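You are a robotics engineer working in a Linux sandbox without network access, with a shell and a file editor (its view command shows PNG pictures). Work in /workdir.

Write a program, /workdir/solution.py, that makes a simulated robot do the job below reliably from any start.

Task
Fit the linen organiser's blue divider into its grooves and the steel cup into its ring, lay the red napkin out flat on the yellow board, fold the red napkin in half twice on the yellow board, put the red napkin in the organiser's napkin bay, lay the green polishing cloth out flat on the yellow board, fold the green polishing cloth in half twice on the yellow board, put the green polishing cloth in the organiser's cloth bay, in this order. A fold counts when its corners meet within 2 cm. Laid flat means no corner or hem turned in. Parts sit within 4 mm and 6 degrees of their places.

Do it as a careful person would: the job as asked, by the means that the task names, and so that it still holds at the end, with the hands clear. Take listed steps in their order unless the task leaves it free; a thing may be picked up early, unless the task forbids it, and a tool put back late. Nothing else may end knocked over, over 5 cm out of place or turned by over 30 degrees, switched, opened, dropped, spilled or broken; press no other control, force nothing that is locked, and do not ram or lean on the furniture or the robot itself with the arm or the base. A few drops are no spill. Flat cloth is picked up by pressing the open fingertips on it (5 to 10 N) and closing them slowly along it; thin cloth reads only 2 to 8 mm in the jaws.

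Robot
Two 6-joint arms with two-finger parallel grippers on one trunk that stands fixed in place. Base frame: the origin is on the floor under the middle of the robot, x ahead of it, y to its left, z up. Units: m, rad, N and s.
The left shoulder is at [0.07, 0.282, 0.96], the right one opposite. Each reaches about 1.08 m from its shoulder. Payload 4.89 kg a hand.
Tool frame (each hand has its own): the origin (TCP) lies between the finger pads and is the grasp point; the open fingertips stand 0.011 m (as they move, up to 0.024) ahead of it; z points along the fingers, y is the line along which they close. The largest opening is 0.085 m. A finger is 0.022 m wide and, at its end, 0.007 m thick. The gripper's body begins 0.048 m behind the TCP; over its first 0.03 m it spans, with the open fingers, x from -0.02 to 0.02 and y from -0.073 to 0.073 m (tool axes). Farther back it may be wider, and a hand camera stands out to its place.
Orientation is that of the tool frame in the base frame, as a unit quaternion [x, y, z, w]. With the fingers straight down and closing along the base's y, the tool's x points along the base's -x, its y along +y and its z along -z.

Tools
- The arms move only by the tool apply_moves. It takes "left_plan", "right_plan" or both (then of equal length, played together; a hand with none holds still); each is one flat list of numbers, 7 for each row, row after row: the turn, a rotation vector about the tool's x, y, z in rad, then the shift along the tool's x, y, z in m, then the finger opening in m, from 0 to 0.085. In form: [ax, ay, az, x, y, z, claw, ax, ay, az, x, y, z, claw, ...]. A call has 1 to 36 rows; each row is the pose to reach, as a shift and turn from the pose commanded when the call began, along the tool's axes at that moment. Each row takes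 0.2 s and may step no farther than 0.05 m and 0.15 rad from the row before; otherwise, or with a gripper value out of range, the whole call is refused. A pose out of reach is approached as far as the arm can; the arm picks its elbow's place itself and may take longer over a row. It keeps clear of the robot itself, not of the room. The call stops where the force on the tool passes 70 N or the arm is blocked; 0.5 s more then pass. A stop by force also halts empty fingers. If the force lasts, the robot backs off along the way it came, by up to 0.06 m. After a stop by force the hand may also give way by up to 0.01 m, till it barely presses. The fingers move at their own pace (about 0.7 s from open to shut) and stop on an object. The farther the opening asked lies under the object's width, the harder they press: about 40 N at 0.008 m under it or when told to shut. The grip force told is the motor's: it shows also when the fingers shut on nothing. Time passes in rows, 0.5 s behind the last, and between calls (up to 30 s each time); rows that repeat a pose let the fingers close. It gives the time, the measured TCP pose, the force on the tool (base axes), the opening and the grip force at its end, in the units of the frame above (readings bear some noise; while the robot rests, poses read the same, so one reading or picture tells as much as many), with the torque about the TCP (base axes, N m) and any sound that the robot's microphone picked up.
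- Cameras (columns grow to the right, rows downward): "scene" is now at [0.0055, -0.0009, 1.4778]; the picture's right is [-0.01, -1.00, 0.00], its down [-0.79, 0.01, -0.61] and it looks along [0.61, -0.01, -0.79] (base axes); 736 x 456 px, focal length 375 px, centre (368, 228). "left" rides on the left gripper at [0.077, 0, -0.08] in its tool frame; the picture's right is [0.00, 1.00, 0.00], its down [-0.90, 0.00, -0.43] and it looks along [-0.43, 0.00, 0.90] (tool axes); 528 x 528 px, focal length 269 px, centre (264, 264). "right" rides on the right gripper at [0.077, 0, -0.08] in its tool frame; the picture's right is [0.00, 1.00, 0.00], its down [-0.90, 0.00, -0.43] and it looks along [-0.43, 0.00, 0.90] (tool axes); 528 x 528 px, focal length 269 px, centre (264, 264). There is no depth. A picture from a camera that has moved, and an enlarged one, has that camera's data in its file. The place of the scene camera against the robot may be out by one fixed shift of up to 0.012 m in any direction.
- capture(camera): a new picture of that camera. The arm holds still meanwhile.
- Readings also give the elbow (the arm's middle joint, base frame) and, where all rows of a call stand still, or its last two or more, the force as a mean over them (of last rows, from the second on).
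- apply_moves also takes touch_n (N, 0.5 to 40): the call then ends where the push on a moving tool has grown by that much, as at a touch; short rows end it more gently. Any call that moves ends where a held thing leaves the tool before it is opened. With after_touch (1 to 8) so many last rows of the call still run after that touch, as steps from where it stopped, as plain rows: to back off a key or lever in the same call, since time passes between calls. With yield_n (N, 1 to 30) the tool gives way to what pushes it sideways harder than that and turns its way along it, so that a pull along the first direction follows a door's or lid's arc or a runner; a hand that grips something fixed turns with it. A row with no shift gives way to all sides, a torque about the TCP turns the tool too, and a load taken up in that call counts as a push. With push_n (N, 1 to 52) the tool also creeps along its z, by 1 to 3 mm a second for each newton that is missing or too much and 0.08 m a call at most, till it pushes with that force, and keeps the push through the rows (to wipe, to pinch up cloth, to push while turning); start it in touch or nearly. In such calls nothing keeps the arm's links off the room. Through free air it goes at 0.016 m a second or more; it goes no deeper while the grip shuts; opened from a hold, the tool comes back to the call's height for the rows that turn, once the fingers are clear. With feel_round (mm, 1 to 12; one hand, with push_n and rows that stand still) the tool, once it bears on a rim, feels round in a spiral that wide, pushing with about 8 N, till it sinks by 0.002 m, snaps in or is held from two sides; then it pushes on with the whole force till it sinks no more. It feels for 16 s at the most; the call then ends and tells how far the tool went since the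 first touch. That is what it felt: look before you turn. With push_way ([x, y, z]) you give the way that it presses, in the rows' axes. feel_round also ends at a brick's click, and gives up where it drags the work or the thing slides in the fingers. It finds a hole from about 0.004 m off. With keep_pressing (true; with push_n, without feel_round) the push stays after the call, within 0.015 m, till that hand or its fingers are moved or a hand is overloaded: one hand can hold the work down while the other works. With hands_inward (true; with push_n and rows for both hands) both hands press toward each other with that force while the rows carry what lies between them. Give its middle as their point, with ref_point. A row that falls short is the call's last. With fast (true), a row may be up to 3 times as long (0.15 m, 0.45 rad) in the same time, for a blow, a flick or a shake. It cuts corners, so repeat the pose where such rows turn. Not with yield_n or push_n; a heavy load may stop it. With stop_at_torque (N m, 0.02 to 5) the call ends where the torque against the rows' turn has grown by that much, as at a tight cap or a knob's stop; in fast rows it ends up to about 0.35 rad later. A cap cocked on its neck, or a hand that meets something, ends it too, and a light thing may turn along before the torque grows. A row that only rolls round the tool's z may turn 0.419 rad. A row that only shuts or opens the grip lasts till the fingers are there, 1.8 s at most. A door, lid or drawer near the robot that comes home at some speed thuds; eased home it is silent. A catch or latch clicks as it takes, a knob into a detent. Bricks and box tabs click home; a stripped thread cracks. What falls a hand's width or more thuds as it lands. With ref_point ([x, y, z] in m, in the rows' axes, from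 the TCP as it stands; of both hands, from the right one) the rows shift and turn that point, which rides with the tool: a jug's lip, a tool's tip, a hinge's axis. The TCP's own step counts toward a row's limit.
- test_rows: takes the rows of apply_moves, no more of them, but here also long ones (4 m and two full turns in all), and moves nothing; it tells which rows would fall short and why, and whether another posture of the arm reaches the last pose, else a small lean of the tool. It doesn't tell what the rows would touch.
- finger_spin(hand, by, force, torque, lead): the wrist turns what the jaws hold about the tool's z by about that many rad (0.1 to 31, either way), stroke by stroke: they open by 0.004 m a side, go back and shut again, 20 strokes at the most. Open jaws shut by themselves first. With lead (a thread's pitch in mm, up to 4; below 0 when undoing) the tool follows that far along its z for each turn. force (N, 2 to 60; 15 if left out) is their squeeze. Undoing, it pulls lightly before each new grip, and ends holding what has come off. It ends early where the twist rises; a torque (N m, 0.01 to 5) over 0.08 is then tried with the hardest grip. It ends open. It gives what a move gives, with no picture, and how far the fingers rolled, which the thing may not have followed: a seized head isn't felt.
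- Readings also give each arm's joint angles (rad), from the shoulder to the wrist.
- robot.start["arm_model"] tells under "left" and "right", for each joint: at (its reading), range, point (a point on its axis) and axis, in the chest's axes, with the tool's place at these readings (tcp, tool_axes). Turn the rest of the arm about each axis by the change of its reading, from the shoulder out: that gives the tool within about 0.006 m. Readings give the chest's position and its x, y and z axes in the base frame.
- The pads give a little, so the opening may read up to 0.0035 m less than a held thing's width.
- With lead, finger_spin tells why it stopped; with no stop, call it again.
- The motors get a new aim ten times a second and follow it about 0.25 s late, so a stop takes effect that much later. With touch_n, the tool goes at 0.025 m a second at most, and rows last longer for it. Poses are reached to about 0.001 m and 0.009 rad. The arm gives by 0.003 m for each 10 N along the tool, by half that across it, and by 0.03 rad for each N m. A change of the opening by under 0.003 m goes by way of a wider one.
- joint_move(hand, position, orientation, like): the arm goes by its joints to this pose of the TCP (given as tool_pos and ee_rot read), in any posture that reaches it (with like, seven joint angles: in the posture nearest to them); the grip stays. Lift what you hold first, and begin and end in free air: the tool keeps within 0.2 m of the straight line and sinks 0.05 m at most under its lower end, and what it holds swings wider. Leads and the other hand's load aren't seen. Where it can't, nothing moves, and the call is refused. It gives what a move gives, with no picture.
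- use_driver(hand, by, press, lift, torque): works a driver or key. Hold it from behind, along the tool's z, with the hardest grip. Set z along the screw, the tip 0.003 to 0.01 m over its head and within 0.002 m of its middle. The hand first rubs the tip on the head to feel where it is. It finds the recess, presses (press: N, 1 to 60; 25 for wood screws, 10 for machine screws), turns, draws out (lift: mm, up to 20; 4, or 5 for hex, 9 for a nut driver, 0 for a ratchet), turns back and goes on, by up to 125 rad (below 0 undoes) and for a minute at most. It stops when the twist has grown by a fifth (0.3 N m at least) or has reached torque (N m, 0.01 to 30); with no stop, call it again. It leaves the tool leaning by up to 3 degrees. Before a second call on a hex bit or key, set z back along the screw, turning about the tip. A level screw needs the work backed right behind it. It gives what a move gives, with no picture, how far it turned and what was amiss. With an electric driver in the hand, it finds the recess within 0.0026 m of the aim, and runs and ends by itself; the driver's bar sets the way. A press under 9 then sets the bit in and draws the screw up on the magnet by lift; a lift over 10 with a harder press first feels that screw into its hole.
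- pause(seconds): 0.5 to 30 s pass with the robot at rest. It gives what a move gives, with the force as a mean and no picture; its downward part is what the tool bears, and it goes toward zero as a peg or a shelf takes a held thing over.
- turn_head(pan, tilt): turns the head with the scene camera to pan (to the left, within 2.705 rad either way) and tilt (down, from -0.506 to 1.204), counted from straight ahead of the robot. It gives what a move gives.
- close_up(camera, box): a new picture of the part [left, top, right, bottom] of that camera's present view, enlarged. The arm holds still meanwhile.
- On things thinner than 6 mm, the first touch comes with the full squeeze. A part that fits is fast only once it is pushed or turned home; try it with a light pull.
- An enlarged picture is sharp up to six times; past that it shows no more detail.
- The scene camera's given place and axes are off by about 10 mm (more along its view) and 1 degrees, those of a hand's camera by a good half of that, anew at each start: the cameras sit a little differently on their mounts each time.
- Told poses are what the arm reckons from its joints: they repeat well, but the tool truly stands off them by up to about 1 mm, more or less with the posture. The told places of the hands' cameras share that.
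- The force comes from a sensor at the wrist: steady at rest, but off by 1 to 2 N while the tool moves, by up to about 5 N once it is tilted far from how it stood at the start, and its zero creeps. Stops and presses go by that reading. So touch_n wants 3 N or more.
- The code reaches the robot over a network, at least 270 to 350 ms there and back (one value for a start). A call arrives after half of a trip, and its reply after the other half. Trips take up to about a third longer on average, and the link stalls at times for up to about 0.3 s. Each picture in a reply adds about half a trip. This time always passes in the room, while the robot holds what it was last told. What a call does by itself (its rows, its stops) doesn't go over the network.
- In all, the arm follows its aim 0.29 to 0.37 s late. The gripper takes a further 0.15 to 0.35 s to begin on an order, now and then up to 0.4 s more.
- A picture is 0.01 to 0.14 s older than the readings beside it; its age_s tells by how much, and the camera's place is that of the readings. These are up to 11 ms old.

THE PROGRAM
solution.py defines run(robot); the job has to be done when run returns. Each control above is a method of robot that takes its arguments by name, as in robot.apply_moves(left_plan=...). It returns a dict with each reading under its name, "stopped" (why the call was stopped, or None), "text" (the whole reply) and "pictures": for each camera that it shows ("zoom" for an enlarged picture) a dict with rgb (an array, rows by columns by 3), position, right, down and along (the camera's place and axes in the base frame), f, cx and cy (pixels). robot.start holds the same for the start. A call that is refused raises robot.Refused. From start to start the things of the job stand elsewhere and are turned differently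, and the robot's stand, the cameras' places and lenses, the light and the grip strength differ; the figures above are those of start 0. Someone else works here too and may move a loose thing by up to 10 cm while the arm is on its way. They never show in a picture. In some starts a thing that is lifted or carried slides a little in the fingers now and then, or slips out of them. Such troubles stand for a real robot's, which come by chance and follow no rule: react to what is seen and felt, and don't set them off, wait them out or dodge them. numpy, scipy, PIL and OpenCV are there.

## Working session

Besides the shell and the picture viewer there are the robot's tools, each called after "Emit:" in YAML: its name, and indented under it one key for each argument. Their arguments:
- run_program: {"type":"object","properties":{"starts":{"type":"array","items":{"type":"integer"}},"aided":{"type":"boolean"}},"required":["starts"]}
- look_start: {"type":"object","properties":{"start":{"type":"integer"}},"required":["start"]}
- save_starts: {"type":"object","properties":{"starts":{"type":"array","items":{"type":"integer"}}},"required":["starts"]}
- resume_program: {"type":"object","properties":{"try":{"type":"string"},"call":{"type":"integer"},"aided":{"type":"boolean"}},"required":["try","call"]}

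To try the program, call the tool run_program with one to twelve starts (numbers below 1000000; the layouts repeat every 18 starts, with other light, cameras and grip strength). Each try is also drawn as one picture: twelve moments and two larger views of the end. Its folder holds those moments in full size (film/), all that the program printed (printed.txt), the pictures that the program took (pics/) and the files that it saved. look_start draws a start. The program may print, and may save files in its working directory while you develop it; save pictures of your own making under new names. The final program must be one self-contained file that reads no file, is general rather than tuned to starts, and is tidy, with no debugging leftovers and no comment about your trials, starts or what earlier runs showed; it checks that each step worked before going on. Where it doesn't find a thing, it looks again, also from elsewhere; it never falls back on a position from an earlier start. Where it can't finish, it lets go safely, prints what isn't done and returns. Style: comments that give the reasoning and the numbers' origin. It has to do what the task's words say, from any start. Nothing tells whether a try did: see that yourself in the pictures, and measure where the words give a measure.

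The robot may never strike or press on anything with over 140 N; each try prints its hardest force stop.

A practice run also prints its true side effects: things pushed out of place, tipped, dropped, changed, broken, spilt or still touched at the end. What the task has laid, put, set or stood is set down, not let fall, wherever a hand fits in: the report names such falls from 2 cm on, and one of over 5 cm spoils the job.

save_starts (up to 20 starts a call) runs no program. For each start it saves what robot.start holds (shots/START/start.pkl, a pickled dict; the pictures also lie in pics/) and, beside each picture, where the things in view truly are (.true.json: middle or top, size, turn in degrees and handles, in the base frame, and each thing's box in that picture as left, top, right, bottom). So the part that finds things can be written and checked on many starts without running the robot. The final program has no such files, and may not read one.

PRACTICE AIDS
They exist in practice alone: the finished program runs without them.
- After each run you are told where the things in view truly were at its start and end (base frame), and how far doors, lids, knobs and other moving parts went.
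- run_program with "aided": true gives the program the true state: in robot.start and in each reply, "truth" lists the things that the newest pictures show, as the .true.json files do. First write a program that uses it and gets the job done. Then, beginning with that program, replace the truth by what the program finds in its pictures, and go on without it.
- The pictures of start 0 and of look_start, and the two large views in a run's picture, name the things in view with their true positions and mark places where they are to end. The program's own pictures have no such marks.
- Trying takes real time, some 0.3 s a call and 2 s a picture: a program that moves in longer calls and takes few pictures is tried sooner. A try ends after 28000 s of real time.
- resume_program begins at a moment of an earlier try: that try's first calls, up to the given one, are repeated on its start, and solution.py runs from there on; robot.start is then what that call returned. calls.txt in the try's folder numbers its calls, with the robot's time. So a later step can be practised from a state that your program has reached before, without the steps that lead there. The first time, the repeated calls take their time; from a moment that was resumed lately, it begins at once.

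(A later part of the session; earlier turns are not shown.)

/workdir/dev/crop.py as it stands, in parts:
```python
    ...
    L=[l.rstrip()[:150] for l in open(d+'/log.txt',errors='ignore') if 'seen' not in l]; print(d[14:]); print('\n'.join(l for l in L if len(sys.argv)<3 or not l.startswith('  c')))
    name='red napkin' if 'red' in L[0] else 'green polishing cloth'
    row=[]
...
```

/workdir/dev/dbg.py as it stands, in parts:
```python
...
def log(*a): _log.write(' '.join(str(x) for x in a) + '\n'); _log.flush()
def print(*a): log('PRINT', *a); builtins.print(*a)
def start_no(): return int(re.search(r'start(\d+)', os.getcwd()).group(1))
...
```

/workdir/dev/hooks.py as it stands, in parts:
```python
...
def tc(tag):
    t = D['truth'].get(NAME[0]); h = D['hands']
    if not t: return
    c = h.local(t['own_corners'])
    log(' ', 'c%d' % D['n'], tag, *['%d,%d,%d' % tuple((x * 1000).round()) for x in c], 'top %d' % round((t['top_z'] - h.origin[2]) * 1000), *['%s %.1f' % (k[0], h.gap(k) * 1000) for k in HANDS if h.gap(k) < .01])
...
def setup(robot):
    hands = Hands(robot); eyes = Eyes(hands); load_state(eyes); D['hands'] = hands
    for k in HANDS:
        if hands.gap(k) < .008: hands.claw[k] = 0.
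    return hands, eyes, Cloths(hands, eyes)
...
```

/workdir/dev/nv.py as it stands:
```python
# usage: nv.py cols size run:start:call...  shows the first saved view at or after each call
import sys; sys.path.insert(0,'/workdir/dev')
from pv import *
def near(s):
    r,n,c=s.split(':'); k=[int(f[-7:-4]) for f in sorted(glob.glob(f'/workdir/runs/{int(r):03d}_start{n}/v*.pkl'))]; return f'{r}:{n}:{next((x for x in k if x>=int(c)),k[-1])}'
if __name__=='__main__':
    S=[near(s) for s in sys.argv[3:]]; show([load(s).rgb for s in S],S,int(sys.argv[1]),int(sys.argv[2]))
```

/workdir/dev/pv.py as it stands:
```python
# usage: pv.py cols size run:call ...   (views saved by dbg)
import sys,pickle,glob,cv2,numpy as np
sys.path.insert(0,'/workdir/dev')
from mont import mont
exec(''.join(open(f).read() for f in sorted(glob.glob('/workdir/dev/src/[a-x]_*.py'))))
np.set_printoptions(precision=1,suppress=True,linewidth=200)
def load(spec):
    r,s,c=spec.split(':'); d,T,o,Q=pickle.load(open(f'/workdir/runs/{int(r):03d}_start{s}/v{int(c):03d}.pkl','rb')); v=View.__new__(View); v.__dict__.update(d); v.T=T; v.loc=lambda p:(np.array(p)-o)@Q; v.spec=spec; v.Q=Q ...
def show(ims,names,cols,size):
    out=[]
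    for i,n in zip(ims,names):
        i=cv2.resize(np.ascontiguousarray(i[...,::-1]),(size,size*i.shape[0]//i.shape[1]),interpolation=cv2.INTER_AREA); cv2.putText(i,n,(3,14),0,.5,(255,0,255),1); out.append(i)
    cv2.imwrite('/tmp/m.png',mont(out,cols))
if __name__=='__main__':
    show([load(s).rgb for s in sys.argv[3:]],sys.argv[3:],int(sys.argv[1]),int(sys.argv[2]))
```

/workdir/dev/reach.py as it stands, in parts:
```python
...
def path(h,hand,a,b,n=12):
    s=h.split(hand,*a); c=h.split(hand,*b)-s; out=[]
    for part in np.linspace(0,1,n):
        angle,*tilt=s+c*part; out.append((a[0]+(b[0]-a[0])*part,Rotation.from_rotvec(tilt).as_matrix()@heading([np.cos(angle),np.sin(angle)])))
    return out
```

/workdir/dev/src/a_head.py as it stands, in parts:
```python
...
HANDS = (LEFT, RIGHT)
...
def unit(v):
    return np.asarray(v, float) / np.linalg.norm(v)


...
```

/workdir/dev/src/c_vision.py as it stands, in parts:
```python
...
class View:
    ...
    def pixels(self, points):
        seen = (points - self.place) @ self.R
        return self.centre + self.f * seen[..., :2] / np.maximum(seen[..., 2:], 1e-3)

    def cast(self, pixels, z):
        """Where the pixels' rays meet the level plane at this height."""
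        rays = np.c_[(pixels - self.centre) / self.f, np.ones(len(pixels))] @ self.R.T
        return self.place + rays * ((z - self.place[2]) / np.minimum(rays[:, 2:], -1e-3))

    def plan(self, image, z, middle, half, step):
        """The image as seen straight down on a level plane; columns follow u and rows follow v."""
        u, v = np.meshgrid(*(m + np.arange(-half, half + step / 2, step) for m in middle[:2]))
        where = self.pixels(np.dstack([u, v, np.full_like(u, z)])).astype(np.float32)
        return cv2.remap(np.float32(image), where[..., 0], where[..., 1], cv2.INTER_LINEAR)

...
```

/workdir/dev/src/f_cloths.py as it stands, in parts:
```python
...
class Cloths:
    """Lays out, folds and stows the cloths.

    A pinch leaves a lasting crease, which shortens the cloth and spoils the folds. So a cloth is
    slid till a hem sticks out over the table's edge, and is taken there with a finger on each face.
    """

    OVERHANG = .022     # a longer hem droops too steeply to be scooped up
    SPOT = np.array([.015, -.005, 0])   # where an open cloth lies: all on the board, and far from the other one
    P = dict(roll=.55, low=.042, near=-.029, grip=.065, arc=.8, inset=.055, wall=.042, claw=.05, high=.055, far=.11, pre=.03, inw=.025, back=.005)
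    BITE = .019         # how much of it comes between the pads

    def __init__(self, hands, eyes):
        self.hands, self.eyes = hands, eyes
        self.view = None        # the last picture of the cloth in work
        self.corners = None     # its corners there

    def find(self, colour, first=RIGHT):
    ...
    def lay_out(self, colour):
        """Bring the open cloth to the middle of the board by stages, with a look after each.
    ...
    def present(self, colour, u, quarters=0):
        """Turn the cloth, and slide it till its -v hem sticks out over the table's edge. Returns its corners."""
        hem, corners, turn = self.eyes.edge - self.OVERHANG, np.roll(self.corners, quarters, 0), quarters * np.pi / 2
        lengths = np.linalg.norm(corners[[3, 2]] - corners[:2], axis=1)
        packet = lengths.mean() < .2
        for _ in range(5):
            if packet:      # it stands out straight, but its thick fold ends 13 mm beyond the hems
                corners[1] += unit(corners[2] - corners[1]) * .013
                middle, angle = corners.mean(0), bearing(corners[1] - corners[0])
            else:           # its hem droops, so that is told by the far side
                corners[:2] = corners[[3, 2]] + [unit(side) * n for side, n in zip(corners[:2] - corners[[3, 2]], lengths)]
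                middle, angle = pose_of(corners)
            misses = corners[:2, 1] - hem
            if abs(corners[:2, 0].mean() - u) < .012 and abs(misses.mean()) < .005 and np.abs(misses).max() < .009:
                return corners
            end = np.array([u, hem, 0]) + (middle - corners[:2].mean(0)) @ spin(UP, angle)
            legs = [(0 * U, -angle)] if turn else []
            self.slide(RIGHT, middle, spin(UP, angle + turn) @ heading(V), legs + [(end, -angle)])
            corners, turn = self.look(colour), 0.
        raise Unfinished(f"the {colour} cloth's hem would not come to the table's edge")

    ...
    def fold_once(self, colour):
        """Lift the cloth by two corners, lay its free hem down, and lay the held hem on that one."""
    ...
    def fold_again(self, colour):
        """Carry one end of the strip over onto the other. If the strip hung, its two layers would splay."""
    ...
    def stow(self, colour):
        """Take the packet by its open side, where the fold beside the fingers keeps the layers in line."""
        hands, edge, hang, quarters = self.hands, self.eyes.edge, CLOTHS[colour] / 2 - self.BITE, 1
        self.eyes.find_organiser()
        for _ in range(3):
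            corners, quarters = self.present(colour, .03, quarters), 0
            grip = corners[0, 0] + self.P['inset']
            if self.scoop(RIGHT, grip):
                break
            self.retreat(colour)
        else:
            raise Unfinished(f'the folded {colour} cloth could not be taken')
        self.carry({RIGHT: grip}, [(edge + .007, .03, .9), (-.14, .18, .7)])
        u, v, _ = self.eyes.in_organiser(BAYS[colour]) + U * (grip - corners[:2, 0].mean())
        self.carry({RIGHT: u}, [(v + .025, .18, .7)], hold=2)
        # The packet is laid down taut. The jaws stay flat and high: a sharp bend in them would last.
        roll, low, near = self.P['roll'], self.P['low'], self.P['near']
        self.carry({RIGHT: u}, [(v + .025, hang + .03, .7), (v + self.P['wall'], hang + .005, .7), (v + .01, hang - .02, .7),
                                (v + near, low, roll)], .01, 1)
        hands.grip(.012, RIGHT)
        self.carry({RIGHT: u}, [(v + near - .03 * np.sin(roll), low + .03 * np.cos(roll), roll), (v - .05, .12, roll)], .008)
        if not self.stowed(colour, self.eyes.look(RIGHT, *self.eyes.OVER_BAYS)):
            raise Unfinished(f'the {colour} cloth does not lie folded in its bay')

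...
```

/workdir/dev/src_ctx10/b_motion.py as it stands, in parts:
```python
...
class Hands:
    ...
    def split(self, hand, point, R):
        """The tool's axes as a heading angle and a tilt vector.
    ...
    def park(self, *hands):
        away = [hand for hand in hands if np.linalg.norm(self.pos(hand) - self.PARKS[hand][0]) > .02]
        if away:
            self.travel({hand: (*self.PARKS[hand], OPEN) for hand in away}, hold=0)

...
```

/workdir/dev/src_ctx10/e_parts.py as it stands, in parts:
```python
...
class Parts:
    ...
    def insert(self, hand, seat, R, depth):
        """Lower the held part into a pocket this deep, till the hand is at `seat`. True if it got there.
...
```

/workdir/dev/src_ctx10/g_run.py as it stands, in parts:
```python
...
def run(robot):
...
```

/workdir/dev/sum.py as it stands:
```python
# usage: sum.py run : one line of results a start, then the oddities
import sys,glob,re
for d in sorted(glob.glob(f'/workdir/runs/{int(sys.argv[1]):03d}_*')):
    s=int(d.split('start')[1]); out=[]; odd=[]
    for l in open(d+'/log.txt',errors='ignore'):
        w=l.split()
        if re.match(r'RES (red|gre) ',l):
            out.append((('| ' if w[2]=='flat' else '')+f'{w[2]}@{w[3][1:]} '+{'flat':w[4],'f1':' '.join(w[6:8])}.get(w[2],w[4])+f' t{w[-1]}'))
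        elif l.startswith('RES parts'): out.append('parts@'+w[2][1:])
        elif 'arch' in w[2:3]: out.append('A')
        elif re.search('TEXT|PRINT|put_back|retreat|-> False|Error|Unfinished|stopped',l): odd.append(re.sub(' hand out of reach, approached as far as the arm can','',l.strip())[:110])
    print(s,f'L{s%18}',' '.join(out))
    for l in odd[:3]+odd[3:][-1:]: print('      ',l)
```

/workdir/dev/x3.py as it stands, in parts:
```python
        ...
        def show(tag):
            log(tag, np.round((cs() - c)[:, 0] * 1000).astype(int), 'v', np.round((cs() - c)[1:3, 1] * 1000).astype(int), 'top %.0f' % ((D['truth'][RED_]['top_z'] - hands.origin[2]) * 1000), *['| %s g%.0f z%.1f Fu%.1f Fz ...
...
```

```bash
cd /workdir; python3 dev/sum.py 73; for s in 184 176; do echo == $s; awk '/RES red bay/{f=1} f' runs/073_start$s/log.txt | cut -c1-130 | head -24; done
```

```text
176 L14 parts@112 | flat@145 248 t6 f1@171 0,-3 -2,2 t15 f2@190 7 t32 bay@214 14 t33 | flat@259 136 t42
       PRINT Stopped: the green cloth would not lie flat on the board. Not done: lay out the green cloth, fold the gr
180 L0 parts@112 | flat@145 245 t8 f1@171 -3,3 -4,-1 t16 f2@190 13 t31 bay@214 17 t29 | flat@261 226 t11
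       c200 TEXT stopped in row 9 (right hand): the held thing left the tool; the commanded pose is now the measured 
       PRINT Stopped: the green cloth would not lie flat on the board. Not done: lay out the green cloth, fold the gr
182 L2 parts@112 | flat@144 248 t3 f1@170 0,-1 -1,0 t15 f2@189 5 t26 bay@213 9 t26 | flat@238 208 t11
       PRINT Stopped: the green cloth would not lie flat on the board. Not done: lay out the green cloth, fold the gr
183 L3 parts@113 | flat@146 245 t10 f1@172 -3,-1 -1,2 t15 f2@199 95 t24
       508 c199 retreat red -> None
       PRINT Stopped: the red cloth's second fold is not true. Not done: fold again the red cloth, put away the red c
184 L4 parts@111 | flat@137 247 t4 f1@163 -1,1 -2,2 t17 f2@182 8 t41 bay@206 21 t39 | flat@231 224 t10
       c192 TEXT stopped in row 8 (right hand): the held thing left the tool; the commanded pose is now the measured 
       PRINT Stopped: the green cloth would not lie flat on the board. Not done: lay out the green cloth, fold the gr
185 L5 parts@90 | flat@128 247 t4 f1@154 1,1 -1,0 t16 f2@173 6 t32 bay@197 9 t28 | flat@228 253 t9 f1@254 -1,1 -4,2 t16 f2@273 18 t36 bay@303 26 t38
       c38 TEXT left: row 12 (row 12: joint 3 at its end (1 is at the shoulder); short by 0.012 m and 0.0 rad)
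187 L7 parts@114 | flat@147 246 t7 f1@173 -4,1 -2,1 t16 f2@192 10 t31 bay@222 11 t27 | flat@247 194 t15
       c38 TEXT left: row 12 (row 12: joint 3 at its end (1 is at the shoulder); short by 0.01 m and 0.0 rad)
       c79 TEXT left: row 3 (row 3: joint 3 at its end (1 is at the shoulder); short by 0.01 m and 0.0 rad)
       PRINT Stopped: the green cloth would not lie flat on the board. Not done: lay out the green cloth, fold the gr
188 L8 parts@110 | flat@147 245 t8 f1@173 -1,3 1,1 t16 f2@192 12 t29 bay@222 22 t19 | flat@263 255 t7 f1@289 4,-4 1,4 t16 f2@308 18 t33 bay@344 30 t38
       c78 TEXT left: row 3 (row 3: joint 3 at its end (1 is at the shoulder); short by 0.019 m and 0.0 rad)
       599 c231 hop [-170.0,25.0,0.0] -0.2554 -1 -> False
       620 c239 hop [-170.0,25.0,0.0] -0.2545 -1 -> False
       c246 TEXT stopped in row 22 (left hand): the held thing left the tool; the commanded pose is now the measured 
190 L10 parts@130 | flat@163 245 t8 f1@189 -2,1 -1,1 t16 f2@208 8 t35 bay@244 32 t29 | flat@269 226 t10
       c95 TEXT stopped in row 14 (left hand): the held thing left the tool; the commanded pose is now the measured o
       c218 TEXT stopped in row 8 (right hand): the held thing left the tool; the commanded pose is now the measured 
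       PRINT Stopped: the green cloth would not lie flat on the board. Not done: lay out the green cloth, fold the gr
192 L12 parts@114 | flat@147 247 t10 f1@173 0,0 -1,5 t16 f2@192 12 t28 bay@216 19 t31 | flat@240 260 t2 f1@266 4,-6 3,4 t16 f2@285 15 t34 bay@327 20 t26
       c296 TEXT stopped in row 2 (right hand): the held thing left the tool; the commanded pose is now the measured 
195 L15 parts@115 | flat@148 248 t4 f1@174 -1,1 -1,2 t16 f2@193 7 t33 bay@223 12 t25 | flat@248 255 t6 f1@274 4,-2 2,4 t16 f2@293 12 t35 bay@317 25 t27
       c203 TEXT stopped in row 8 (right hand): the held thing left the tool; the commanded pose is now the measured 
196 L16 parts@111 | flat@148 247 t6 f1@174 -1,-1 -2,1 t15 f2@193 10 t41 bay@218 19 t32 | flat@243 252 t11 f1@269 5,-6 4,1 t17 f2@288 21 t26 bay@319 107 t63
       c207 TEXT right: row 19 (row 19: the arm would meet the robot's body; short by 0.04 m and 0.0 rad)
       c208 TEXT right: row 1 (row 1: the arm would meet the robot's body; short by 0.006 m and 0.0 rad)
       c210 TEXT right: row 10 (row 10: the arm would meet the robot's body; short by 0.007 m and 0.0 rad)
       PRINT Stopped: the green cloth does not lie folded in its bay. Not done: put away the green cloth.
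== 184
RES red bay c206 21 -6,5 -3,4 0,-1 9,-9 top 39
     seen -404,21 -189,-14 -147,263 -409,257
  c212 sweep -408,29,-41 -180,40,-2 -147,257,-2 -399,283,-27 top 13 l 2.3
  c215 sweep -303,-52,-2 -106,29,2 -93,246,-2 -350,207,-2 top 17
 550 c216 hop [-198.0,25.0,0.0] -0.1526 -1 -> True
     seen -314,-61 -63,31 -94,243 -356,205
  c222 slide -322,-135,-2 -98,-89,2 -65,130,2 -324,127,-2 top 12
     seen -331,-144 -63,-92 -66,129 -333,125
  c229 slide -124,-131,2 100,-90,2 139,130,2 -121,132,2 top 10
     seen -125,-131 129,-98 139,128 -119,133
RES gre flat c231 224 313 top 10
PRINT Stopped: the green cloth would not lie flat on the board. Not done: lay out the green cloth, fold the green cloth, fold agai
== 176
RES red bay c214 14 -2,0 -3,6 1,0 5,-6 top 33
     seen -417,-28 -154,-48 -129,218 -393,243
  c220 sweep -388,-23,-3 -155,18,11 -115,209,-3 -374,239,-3 top 18 l 3.6
  c223 sweep -260,-64,-3 -49,-5,1 -45,189,23 -294,187,-3 top 23
 593 c224 hop [-170.0,-3.2,0.0] -0.09532 -1 -> True
     seen -260,-31 -195,-81 -46,79 -262,176
  c230 slide -181,-76,-3 -74,-9,1 -37,82,1 -252,154,-3 top 59
     seen -236,-44 -171,-85 -37,85 -255,156
  c237 slide 82,-98,1 167,21,0 140,115,1 -103,83,1 top 42
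     seen -100,78 80,-97 158,93 -39,123
  c244 slide 89,-143,1 171,23,0 123,122,1 -107,20,1 top 42
     seen -105,16 86,-142 182,52 20,110
  c251 slide 102,-141,1 155,56,1 35,127,1 -117,-74,1 top 44
     seen -117,-73 100,-143 160,60 31,124
  c257 slide 99,-139,1 97,117,1 -39,111,1 -108,-130,1 top 42
     seen -108,-129 99,-140 97,114 -41,108
RES gre flat c259 136 286 top 42
PRINT Stopped: the green cloth would not lie flat on the board. Not done: lay out the green cloth, fold the green cloth, fold agai
```

```bash
cd /workdir; python3 dev/nv.py 4 400 73:184:207 73:184:217 73:184:224 73:184:231 73:176:215 73:176:225 73:176:232 73:176:239 73:182:214 73:182:224 73:182:231 73:182:238; for s in 182 187 180 185; do echo == $s; awk '/RES red bay/{f=1} f' runs/073_start$s/log.txt | cut -c1-130 | head -9; done
```

```text
== 182
RES red bay c213 9 -4,0 -4,1 5,-1 2,0 top 26
     seen -400,9 -184,-28 -141,233 -386,262
  c219 sweep -415,16,-30 -173,19,-3 -134,228,-3 -390,275,-7 top 13 l 2.3
  c222 sweep -308,-62,-3 -100,26,1 -62,201,-3 -322,201,-3 top 20
 565 c223 hop [-193.0,16.7,0.0] -0.1657 -1 -> True
     seen -316,-70 -55,12 -65,198 -328,198
  c229 slide -322,-128,-3 -110,-74,1 -54,125,1 -314,135,-3 top 12
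     seen -330,-134 -65,-83 -56,122 -321,134
  c236 slide -129,-126,1 86,-76,1 144,125,1 -117,137,1 top 11
== 187
RES red bay c222 11 -1,-1 -6,2 2,-1 5,0 top 27
     seen -406,22 -177,-10 -142,254 -405,255
  c228 sweep -410,27,-29 -170,41,-3 -135,251,-3 -391,285,-17 top 12 l 3.2
  c231 sweep -288,-55,-3 -84,75,0 -87,249,-3 -343,203,-3 top 25
 615 c232 hop [-188.0,25.0,0.0] -0.134 -1 -> True
     seen -296,-64 -49,58 -89,246 -349,201
  c238 slide -305,-151,-3 -95,-54,6 -72,136,1 -330,111,-3 top 18
     seen -313,-157 -52,-73 -73,136 -337,111
  c245 slide -119,-132,1 95,-54,1 137,136,1 -123,131,1 top 15
== 180
RES red bay c214 17 0,2 -7,2 0,-2 8,-3 top 29
     seen -399,-11 -162,-6 -168,261 -401,249
  c220 sweep -405,-7,-16 -161,44,-3 -165,263,-3 -406,254,-34 top 13 l 2.4
  c223 sweep -280,-70,-3 -74,32,1 -103,256,-3 -353,183,-3 top 11
 591 c224 hop [-182.0,25.0,0.0] 0.02259 -1 -> True
     seen -291,-78 -54,18 -102,244 -357,182
  c230 slide -298,-153,-3 -75,-79,1 -79,147,1 -336,107,-3 top 11
     seen -306,-161 -57,-91 -80,145 -341,107
  c237 slide -103,-138,1 123,-79,1 135,146,1 -124,124,1 top 12
== 185
RES red bay c197 9 -2,2 -4,1 1,-2 5,-1 top 28
     seen -412,-31 -153,-4 -158,263 -390,258
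  c203 sweep -394,-20,-4 -154,46,1 -169,266,-3 -413,241,-33 top 12 l 3.9
  c206 sweep -260,-74,-3 -37,9,3 -107,261,-3 -351,172,-3 top 13
 522 c207 hop [-172.0,25.0,0.0] 0.0193 -1 -> True
     seen -270,-84 -28,18 -113,264 -356,170
  c213 slide -276,-154,-3 -30,-90,4 -79,162,1 -331,103,-3 top 8
     seen -285,-160 -31,-91 -75,157 -337,103
  c220 slide -103,-130,1 149,-94,4 123,160,1 -131,131,1 top 8
```

View /tmp/m.png

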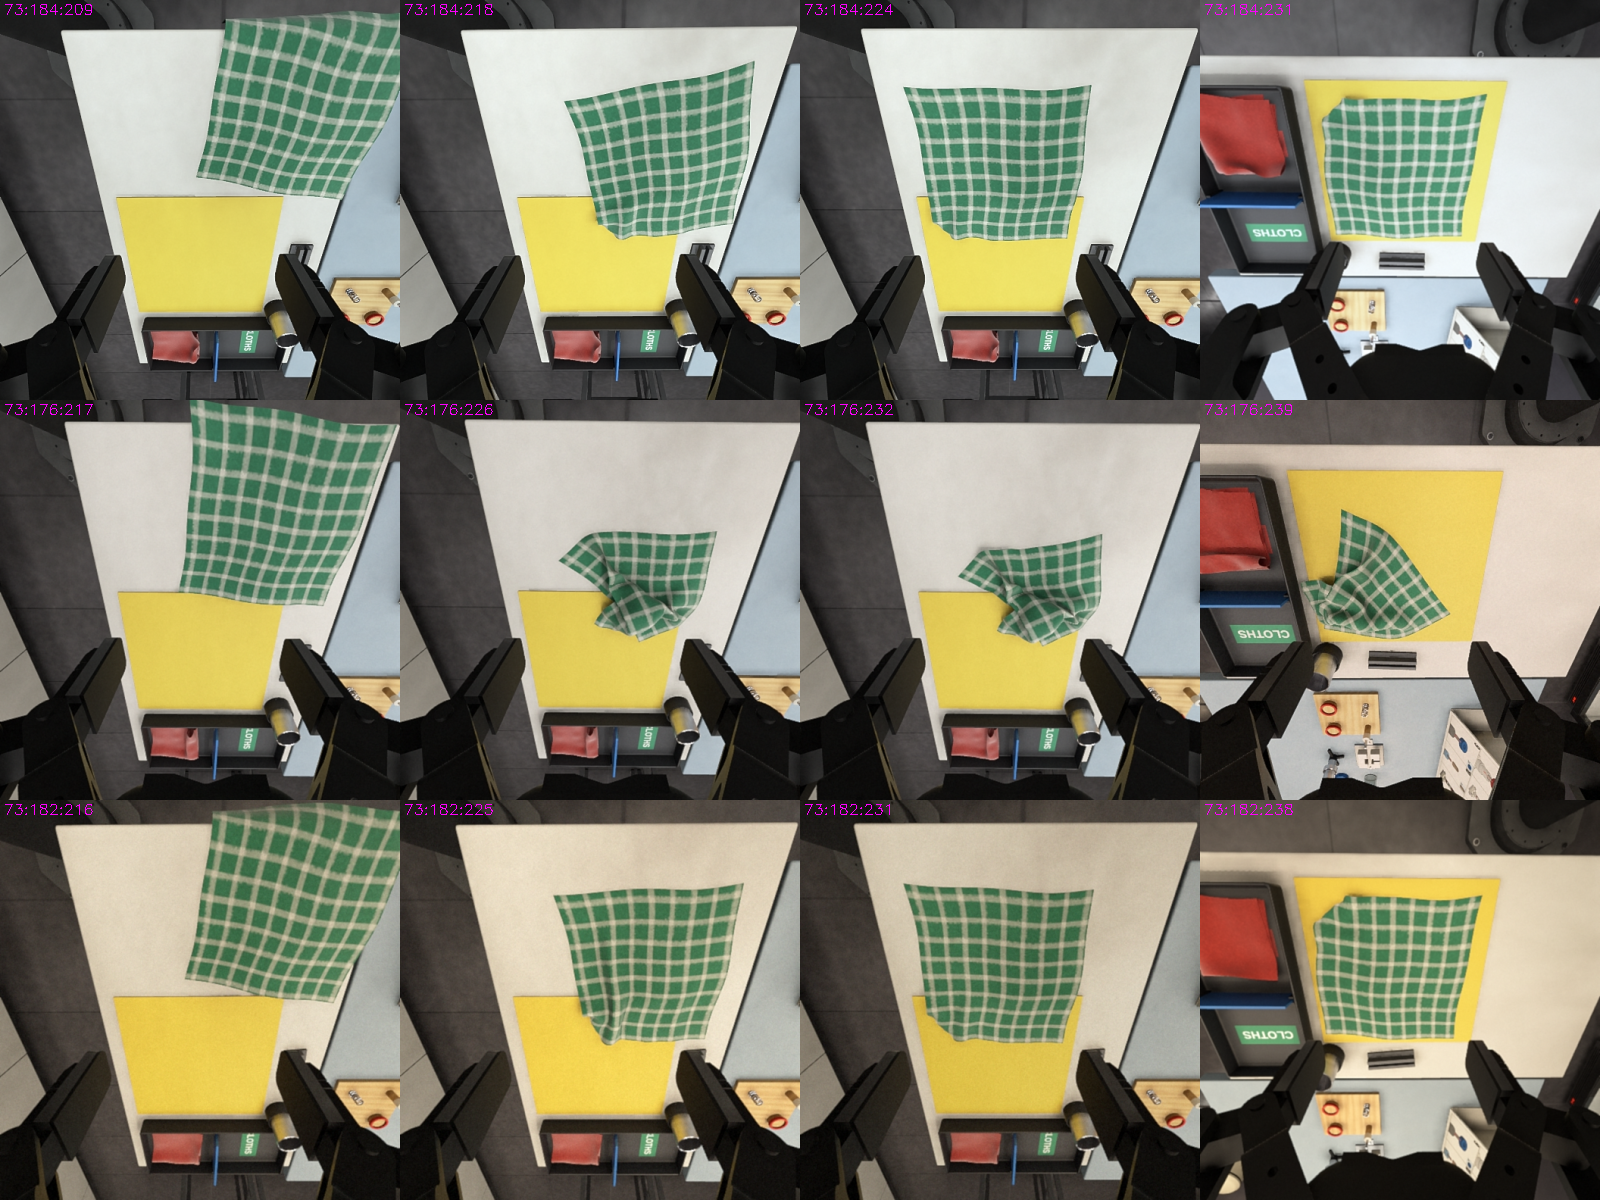

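```bash
cd /workdir
for s in 190 188 184; do echo == $s; awk '/RES red f2/{f=1} f; /RES red bay/{exit}' runs/073_start$s/log.txt | cut -c1-130; done; echo == 183;  awk '/RES red f1/{f=1} f' runs/073_start183/log.txt | cut -c1-130 | head -12; echo == 196;  awk '/RES gre f2/{f=1} f' runs/073_start196/log.txt | cut -c1-130 | head -22; grep TEXT runs/073_start196/log.txt | cut -c1-140
```

```text
== 190
RES red f2 c208 8 1,1 1,2 -3,-2 1,-1 top 35
     c218 TEXT stopped in row 8 (right hand): the held thing left the tool; the commanded pose is now the measured one
  c219 slide -32,-185,-3 -32,-187,-2 -28,-194,1 -30,-185,-4 top 28
     seen -30,-194 88,-203 91,-73 -23,-58
  c225 slide -29,-192,-5 -29,-193,-4 -21,-202,-2 -27,-191,-5 top 29
     seen -23,-201 88,-202 89,-77 -22,-65
  c231 slide -32,-190,-5 -32,-191,-4 -24,-201,-3 -29,-188,-5 top 27
     seen -26,-199 79,-205 102,-90 -12,-63
  c237 scoop -32,-192,-3 -32,-193,0 -24,-200,13 -27,-192,-4 top 27 r 3.2
RES red bay c244 32 -9,10 -8,6 3,-5 14,-12 top 29
== 188
RES red f2 c192 12 1,3 1,1 -1,-5 -1,1 top 29
  c203 slide -35,-187,-4 -32,-189,-3 -20,-201,-4 -34,-189,-5 top 25
     seen -35,-188 83,-209 93,-75 -21,-66
  c209 slide -31,-196,-10 -28,-197,-9 -13,-209,-16 -30,-196,-13 top 24
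     seen -29,-196 88,-206 92,-78 -25,-75
  c215 scoop -31,-197,9 -27,-199,13 -13,-213,19 -26,-202,1 top 23 r 3.3
RES red bay c222 22 -4,2 -3,6 11,-11 -4,3 top 19
== 184
RES red f2 c182 8 2,2 1,-1 -4,-1 1,-1 top 41
     c192 TEXT stopped in row 8 (right hand): the held thing left the tool; the commanded pose is now the measured one
  c193 slide -37,-190,-4 -35,-193,-4 -33,-198,-4 -34,-189,-5 top 33
     seen -35,-198 81,-214 92,-88 -29,-70
  c199 scoop -36,-193,4 -34,-196,10 -34,-197,17 -32,-192,2 top 34 r 3.6
RES red bay c206 21 -6,5 -3,4 0,-1 9,-9 top 39
== 183
RES red f1 c172 3 2 -3,-1 -1,2 top 15
  c177 slide -130,52,2 -120,-195,-8 -123,-192,-15 -129,50,1 top 15
     seen -119,-194 1,-192 -7,56 -131,52
  c184 scoop -129,38,2 -116,-207,-5 -112,-209,-9 -127,35,1 top 15 l 2.9
  c188 draw_out -131,45,2 -107,112,30 -127,97,49 -128,38,1 top 72
     seen -132,-40 -3,-22 -41,155 -150,132
     seen -133,-39 -3,-22 -40,155 -150,132
  c197 slide -127,-10,1 -139,74,1 -144,66,5 -125,-20,0 top 24
     seen -129,-98 1,-76 -29,93 -146,68
 508 c199 retreat red -> None
RES red f2 c199 95 6,-37 -6,47 -10,38 9,-47 top 24
PRINT Stopped: the red cloth's second fold is not true. Not done: fold again the red cloth, put away the red cloth, lay out the gr
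== 196
RES gre f2 c288 21 -9,-7 7,7 6,3 -4,-4 top 26
  c299 slide -20,-206,-17 -34,-196,-8 -29,-196,-5 -22,-201,-16 top 24
     seen -29,-213 104,-208 90,-74 -39,-70
  c305 slide -26,-197,-7 -39,-182,-3 -34,-184,-1 -27,-192,-8 top 26
     seen -37,-206 99,-210 103,-77 -26,-55
     c308 TEXT right hand out of reach, approached as far as the arm can: row 18 (row 18: the arm would meet the robot's body; sho
     c309 TEXT right hand out of reach, approached as far as the arm can: row 1 (row 1: the arm would meet the robot's body; short
     c310 TEXT right hand out of reach, approached as far as the arm can: row 2 (row 2: the arm would meet the robot's body; short
     c311 TEXT right hand out of reach, approached as far as the arm can: row 11 (row 11: the arm would meet the robot's body; sho
  c312 scoop -24,-184,-3 -29,-177,12 -26,-180,-1 -26,-180,-3 top 28 r 3.0
RES gre bay c319 107 -46,17 31,-10 45,-24 -30,18 top 63
PRINT Stopped: the green cloth does not lie folded in its bay. Not done: put away the green cloth.
     c207 TEXT right hand out of reach, approached as far as the arm can: row 19 (row 19: the arm would meet the robot's body; short by 0.04
     c208 TEXT right hand out of reach, approached as far as the arm can: row 1 (row 1: the arm would meet the robot's body; short by 0.006 
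     c210 TEXT right hand out of reach, approached as far as the arm can: row 10 (row 10: the arm would meet the robot's body; short by 0.00
     c308 TEXT right hand out of reach, approached as far as the arm can: row 18 (row 18: the arm would meet the robot's body; short by 0.01
     c309 TEXT right hand out of reach, approached as far as the arm can: row 1 (row 1: the arm would meet the robot's body; short by 0.009 
     c310 TEXT right hand out of reach, approached as far as the arm can: row 2 (row 2: the arm would meet the robot's body; short by 0.006 
     c311 TEXT right hand out of reach, approached as far as the arm can: row 11 (row 11: the arm would meet the robot's body; short by 0.00
```

```bash
cd /workdir; cat > dev/st.py <<'E'
# usage: st.py run... : corner offsets (from c0) through the stowing
import sys,glob,re,numpy as np
for r in sys.argv[1:]:
  for d in sorted(glob.glob(f'/workdir/runs/{int(r):03d}_*')):
    on=False
    for l in open(d+'/log.txt',errors='ignore'):
        w=l.split()
        if re.match(r'RES (red|gre) f2',l):
            c=np.array([x.split(',') for x in w[5:9]],int); c=c[1:]-c[0]; on=True; out=[d[-3:],w[1],'f2',w[4],' '.join('%d,%d'%(-y,x) for x,y in c),'t'+w[-1]]
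        elif on and re.match(r'RES (red|gre) bay',l):
            c=np.array([x.split(',') for x in w[5:9]],int); c=c[1:]-c[0]; on=False; print(*out,'| BAY',w[4],' '.join('%d,%d'%tuple(x) for x in c),'t'+w[-1])
        elif on and len(w)>6 and w[1] in('slide','scoop'):
            c=np.array([x.split(',') for x in w[2:6]],int); out+=[w[1][:2],round(np.linalg.norm(c[:,None]-c,axis=2).max())]
E
python3 dev/st.py 67 73
```

```text
180 red f2 5 -2,2 2,1 3,1 t28 sl 6 sc 14 | BAY 10 -2,4 7,3 7,1 t24
180 gre f2 15 -10,11 -2,2 -5,6 t34 sl 16 sl 15 sc 14 | BAY 31 -16,25 -7,14 -6,5 t27
182 red f2 5 -2,1 0,-1 2,1 t35 sl 8 sc 15 | BAY 12 -1,-4 4,-9 9,-8 t31
182 gre f2 17 -11,13 -10,10 -3,5 t35 sl 18 sl 17 sc 15 | BAY 21 -9,11 -5,5 5,-5 t35
185 red f2 8 -4,0 -2,-5 2,1 t31 sl 8 sc 12 | BAY 15 -1,0 3,-7 11,-9 t30
187 red f2 11 3,-5 7,-6 2,3 t26 sl 11 sc 14 | BAY 17 3,-6 11,-9 5,6 t27
187 gre f2 10 -7,7 -1,5 -3,7 t28 sl 9 sc 13 | BAY 10 -4,9 3,7 1,4 t26
190 red f2 10 -6,2 -4,-2 2,4 t35 sl 11 sc 17 | BAY 14 -5,1 -3,-4 7,-5 t34
190 gre f2 32 -13,26 -11,10 -4,-5 t34 sl 27 sc 28 | BAY 26 -12,19 -8,4 -4,1 t20
192 red f2 11 -7,0 -7,-3 2,0 t32 sl 10 sc 14 | BAY 13 -5,1 -2,-4 7,-6 t31
194 red f2 5 -1,-1 1,-5 0,-1 t26 sl 7 sc 14 | BAY 11 0,0 3,-7 1,3 t22
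194 gre f2 17 -9,11 -9,2 -3,-5 t37 sl 16 sc 12 | BAY 28 -13,17 -9,5 2,-7 t36
195 red f2 7 0,6 3,0 2,2 t31 sl 9 sc 14 | BAY 13 0,7 6,-3 2,9 t29
195 gre f2 14 -4,14 4,10 -1,8 t25 sl 13 sl 14 sc 10 | BAY 27 -8,26 1,22 2,8 t23
176 red f2 7 -2,5 3,0 0,4 t32 sl 7 sc 11 | BAY 14 -1,6 3,0 7,-6 t33
180 red f2 13 -8,1 -5,0 5,-1 t31 sl 15 sc 18 | BAY 17 -7,0 0,-4 8,-5 t29
182 red f2 5 -1,1 3,0 2,3 t26 sl 6 sc 17 | BAY 9 0,1 9,-1 6,0 t26
184 red f2 8 3,-1 3,-6 3,-1 t41 sl 9 sc 16 | BAY 21 3,-1 6,-6 15,-14 t39
185 red f2 6 -5,1 -3,-1 0,1 t32 sl 8 sc 9 | BAY 9 -2,-1 3,-4 7,-3 t28
185 gre f2 18 -11,12 -10,10 2,-1 t36 sl 16 sl 16 sc 16 | BAY 26 -10,8 -6,4 8,-11 t38
187 red f2 10 -5,3 -3,1 4,0 t31 sl 11 sl 10 sc 20 | BAY 11 -5,3 3,0 6,1 t27
188 red f2 12 2,0 8,-2 2,-2 t29 sl 21 sl 23 sc 26 | BAY 22 1,4 15,-13 0,1 t19
188 gre f2 18 -12,13 -10,10 -2,6 t33 sl 16 sl 16 sl 15 sc 15 | BAY 30 -9,8 -5,3 10,-16 t38
190 red f2 8 -1,0 3,-4 2,0 t35 sl 11 sl 13 sl 14 sc 20 | BAY 32 1,-4 12,-15 23,-22 t29
192 red f2 12 -11,1 -5,-3 0,3 t28 sl 13 sc 16 | BAY 19 -9,2 -2,-4 7,-6 t31
192 gre f2 15 -11,11 -10,7 -3,6 t34 sl 15 sl 15 sl 15 sl 16 sc 13 | BAY 20 -14,15 -8,9 -2,7 t26
195 red f2 7 0,1 5,-4 0,0 t33 sl 9 sl 12 sc 17 | BAY 12 2,2 9,-8 2,-2 t25
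195 gre f2 12 -6,10 -3,4 -3,3 t35 sl 13 sc 10 | BAY 25 -9,23 -4,14 -3,7 t27
196 red f2 10 -4,1 -2,-2 3,1 t41 sl 13 sc 22 | BAY 19 -4,-1 3,-10 13,-9 t32
196 gre f2 21 -14,16 -10,15 -3,5 t26 sl 19 sl 20 sc 17 | BAY 107 77,-27 91,-41 16,1 t63
```

```bash
cd /workdir; python3 - <<'E'
import sys; sys.path.insert(0,'/workdir/dev')
from nv import *
S=['73:190:208','73:190:220','73:190:232','73:190:244','73:184:182','73:184:194','73:184:206','73:182:189','73:188:308','73:188:319','73:188:331','73:188:344','73:195:293','73:195:304','73:195:317','73:185:303']
ims=[]
for s in S:
    v=load(near(s)); col='red' if int(s.split(':')[2])<250 else 'green'; t=v.T['red napkin' if col=='red' else 'green polishing cloth']
    m=v.loc(t['centre']); im=v.plan(v.rgb,.008,m,.105,.0007)[::-1].astype(np.uint8).copy()
    for i,c in enumerate(v.loc(t['own_corners'])):
        q=v.cast(v.pixels(c[None]),.008)[0]; cv2.putText(im,str(i),(int((q[0]-m[0]+.105)/.0007)-3,int((.105-q[1]+m[1])/.0007)+3),0,.35,(0,0,255),1)
    ims.append(im)
show(ims,[near(s) for s in S],4,330)
E
```

```text
(no output)
```

View /tmp/m.png

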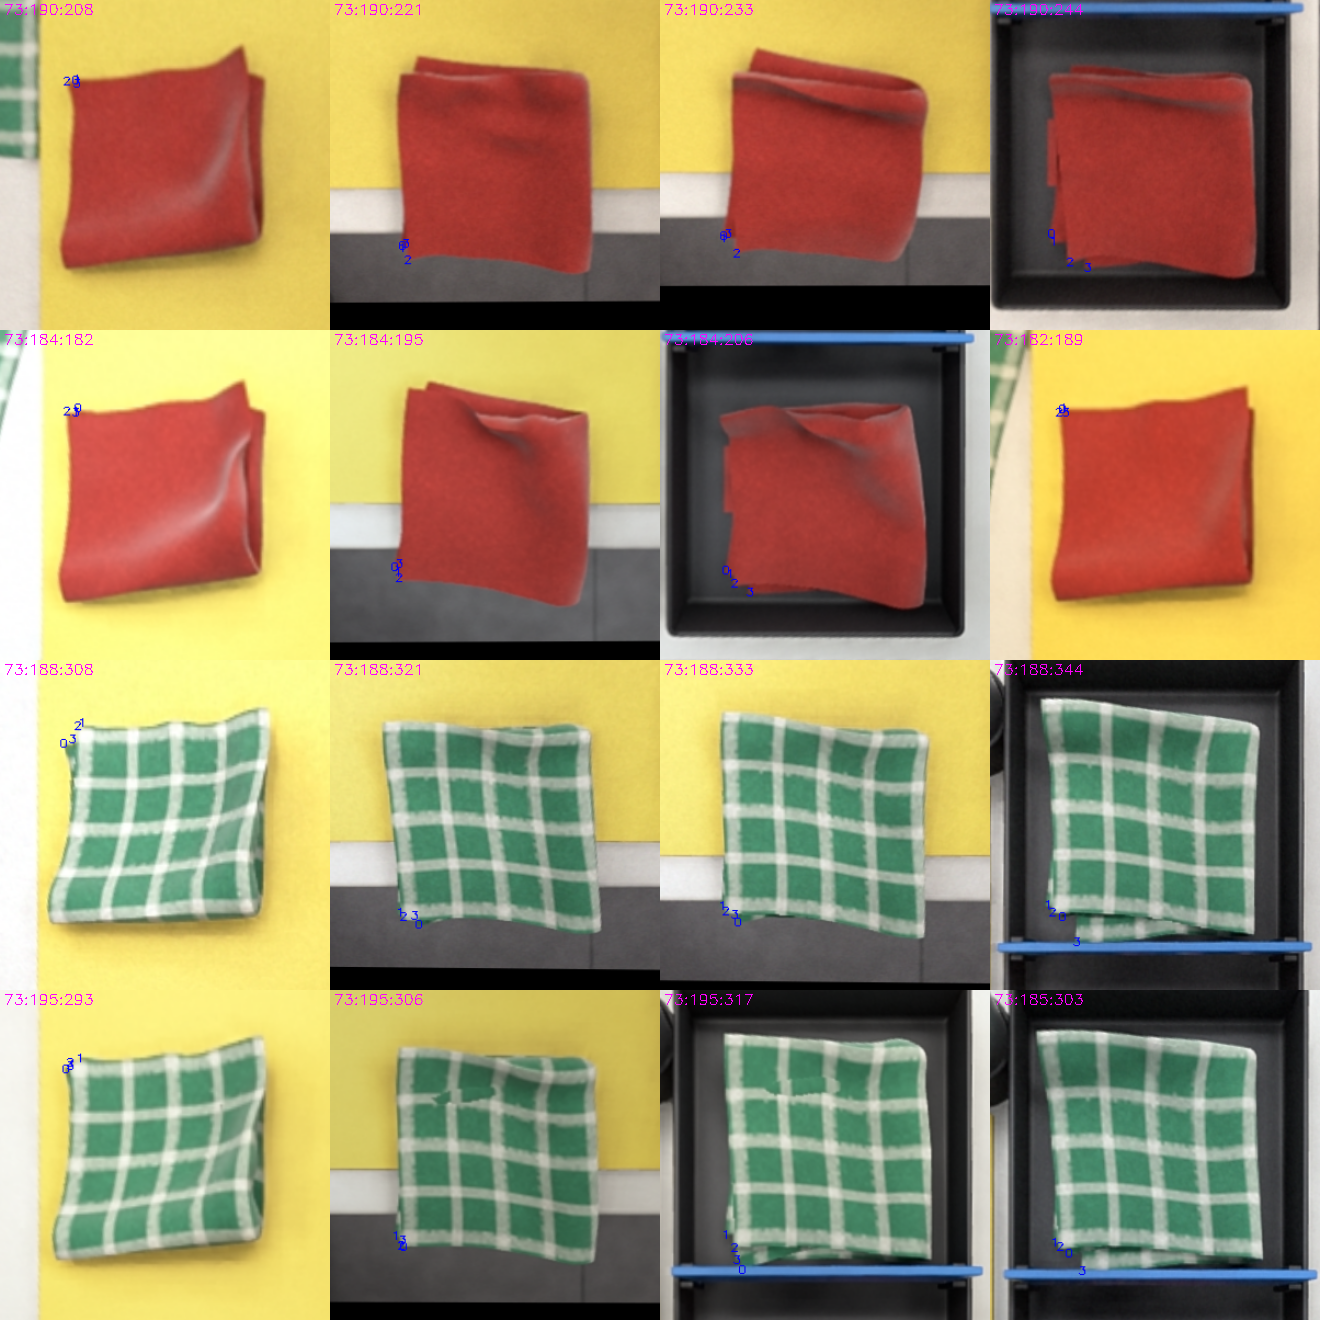

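```bash
cd /workdir; cat dev/x18.py | head -40; grep -H -A0 -E "VARIANT|RES .* bay" runs/05[89]_*/log.txt runs/06[0-6]_*/log.txt | grep -v "^runs/062" | sed 's/runs\///; s/\/log.txt//' | cut -c1-110 | head -50
```

```text
def stow(self, colour, corners, turn=1, inset=.055, back=.035, low=.022):
    hands, eyes, edge = self.hands, self.eyes, self.eyes.edge
    left, right = self.present(colour, corners, .03, np.pi / 2 * turn)[:2]
    grip = left[0] + inset
    self.scoop(RIGHT, grip)
    self.carry({RIGHT: grip}, [(edge + .007, .03, .9), (-.14, .18, .7)])
    u, v, _ = self.eyes.in_organiser(BAYS[colour]) + U * (grip - (left + right)[0] / 2)
    hang = CLOTHS[colour] / 2 - self.BITE
    self.carry({RIGHT: u}, [(v + .025, .18, .7)], hold=2); tc('hover')
    self.carry({RIGHT: u}, [(v + .025, hang, .7)], .01); tc('touch'); eyes.snap(RIGHT)
    self.carry({RIGHT: u}, [(v - .005, hang - .02, .55), (v - .028, .055, .4), (v - back, low, .3)], .01, 1); tc('down'); eyes.snap(RIGHT)
    hands.grip(.012, RIGHT)
    self.carry({RIGHT: u}, [(v - back - .008, .055, .3), (v - back - .008, .1, .3)], .008)
    return eyes.look(RIGHT, np.array([u - .02, v - .15, .27]), V, .2).cloth(colour, (u - .1, v - .1), (u + .1, v + .1))
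def run(robot):
    hands, eyes, cl = setup(robot)
    try:
        colour, *a = next_variant().split(',')
        NAME[0] = RED_ if colour == 'red' else GREEN_
        corners = stow(cl, colour, corners_of(cl.find(colour), 0), *map(float, a)); result('bay')
    except Exception: log(traceback.format_exc()[-400:])
058_start144:VARIANT red,1
--
059_start144:VARIANT red,1
--
059_start144:RES red bay c23 13 -6,1 -2,-2 7,-2 1,2 top 24
--
060_start144:VARIANT green,1
--
060_start144:RES gre bay c29 12 -1,-6 -4,5 3,1 1,0 top 22
--
--
--
--
--
--
--
--
--
--
--
--
--
--
--
063_start164:VARIANT green,3
--
063_start164:RES gre bay c38 26 6,-13 -7,8 1,-2 1,7 top 37
--
064_start167:VARIANT green,3
--
064_start167:RES gre bay c38 28 4,-14 -8,10 0,9 4,-5 top 24
--
065_start171:VARIANT red,2
--
065_start171:RES red bay c61 12 -4,0 -4,1 3,-1 5,0 top 26
--
066_start171:VARIANT red,2,crease=0,grip=.069
--
066_start171:RES red bay c45 11 -5,0 -4,0 6,-2 2,2 top 23
```

```bash
cd /workdir; python3 - <<'E'
p='dev/src/f_cloths.py'; s=open(p).read()
s=s.replace("""                corners[1] += unit(corners[2] - corners[1]) * .013
""","""                corners[1] += unit(corners[2] - corners[1]) * self.P['fix1']
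                corners[0] += unit(corners[3] - corners[0]) * self.P['fix0']
""")
s=s.replace("CLOTHS[colour] / 2 - self.BITE, 1\n","CLOTHS[colour] / 2 - self.BITE, int(self.P['q'])\n")
s=s.replace("pre=.03,","pre=.03, q=1, fix1=.013, fix0=0,")
open(p,'w').write(s)
E
cat > dev/x20.py <<'E'
VAR = {184: dict(q=0, fix1=0, inset=.06), 190: dict(q=0, fix1=0, inset=.04), 182: dict(inset=.03), 192: dict(inset=.018),
       187: dict(q=2, fix1=0, fix0=.008, inset=.085), 180: dict(q=2, fix1=0, fix0=.008, inset=.06)}
def run(robot):
    hands, eyes, cl = setup(robot)
    Cloths.P.update(VAR.get(start_no(), {})); log('VARIANT', VAR.get(start_no()))
    try:
        hands.park(*HANDS)
        cl.lay_out('red'); cl.fold_once('red'); cl.fold_again('red'); VERB.append(1); cl.stow('red')
    except Exception: log('RES', traceback.format_exc()[-200:])
E
dev/mk.sh dbg.py hooks.py x20.py
```

```text
ok
```

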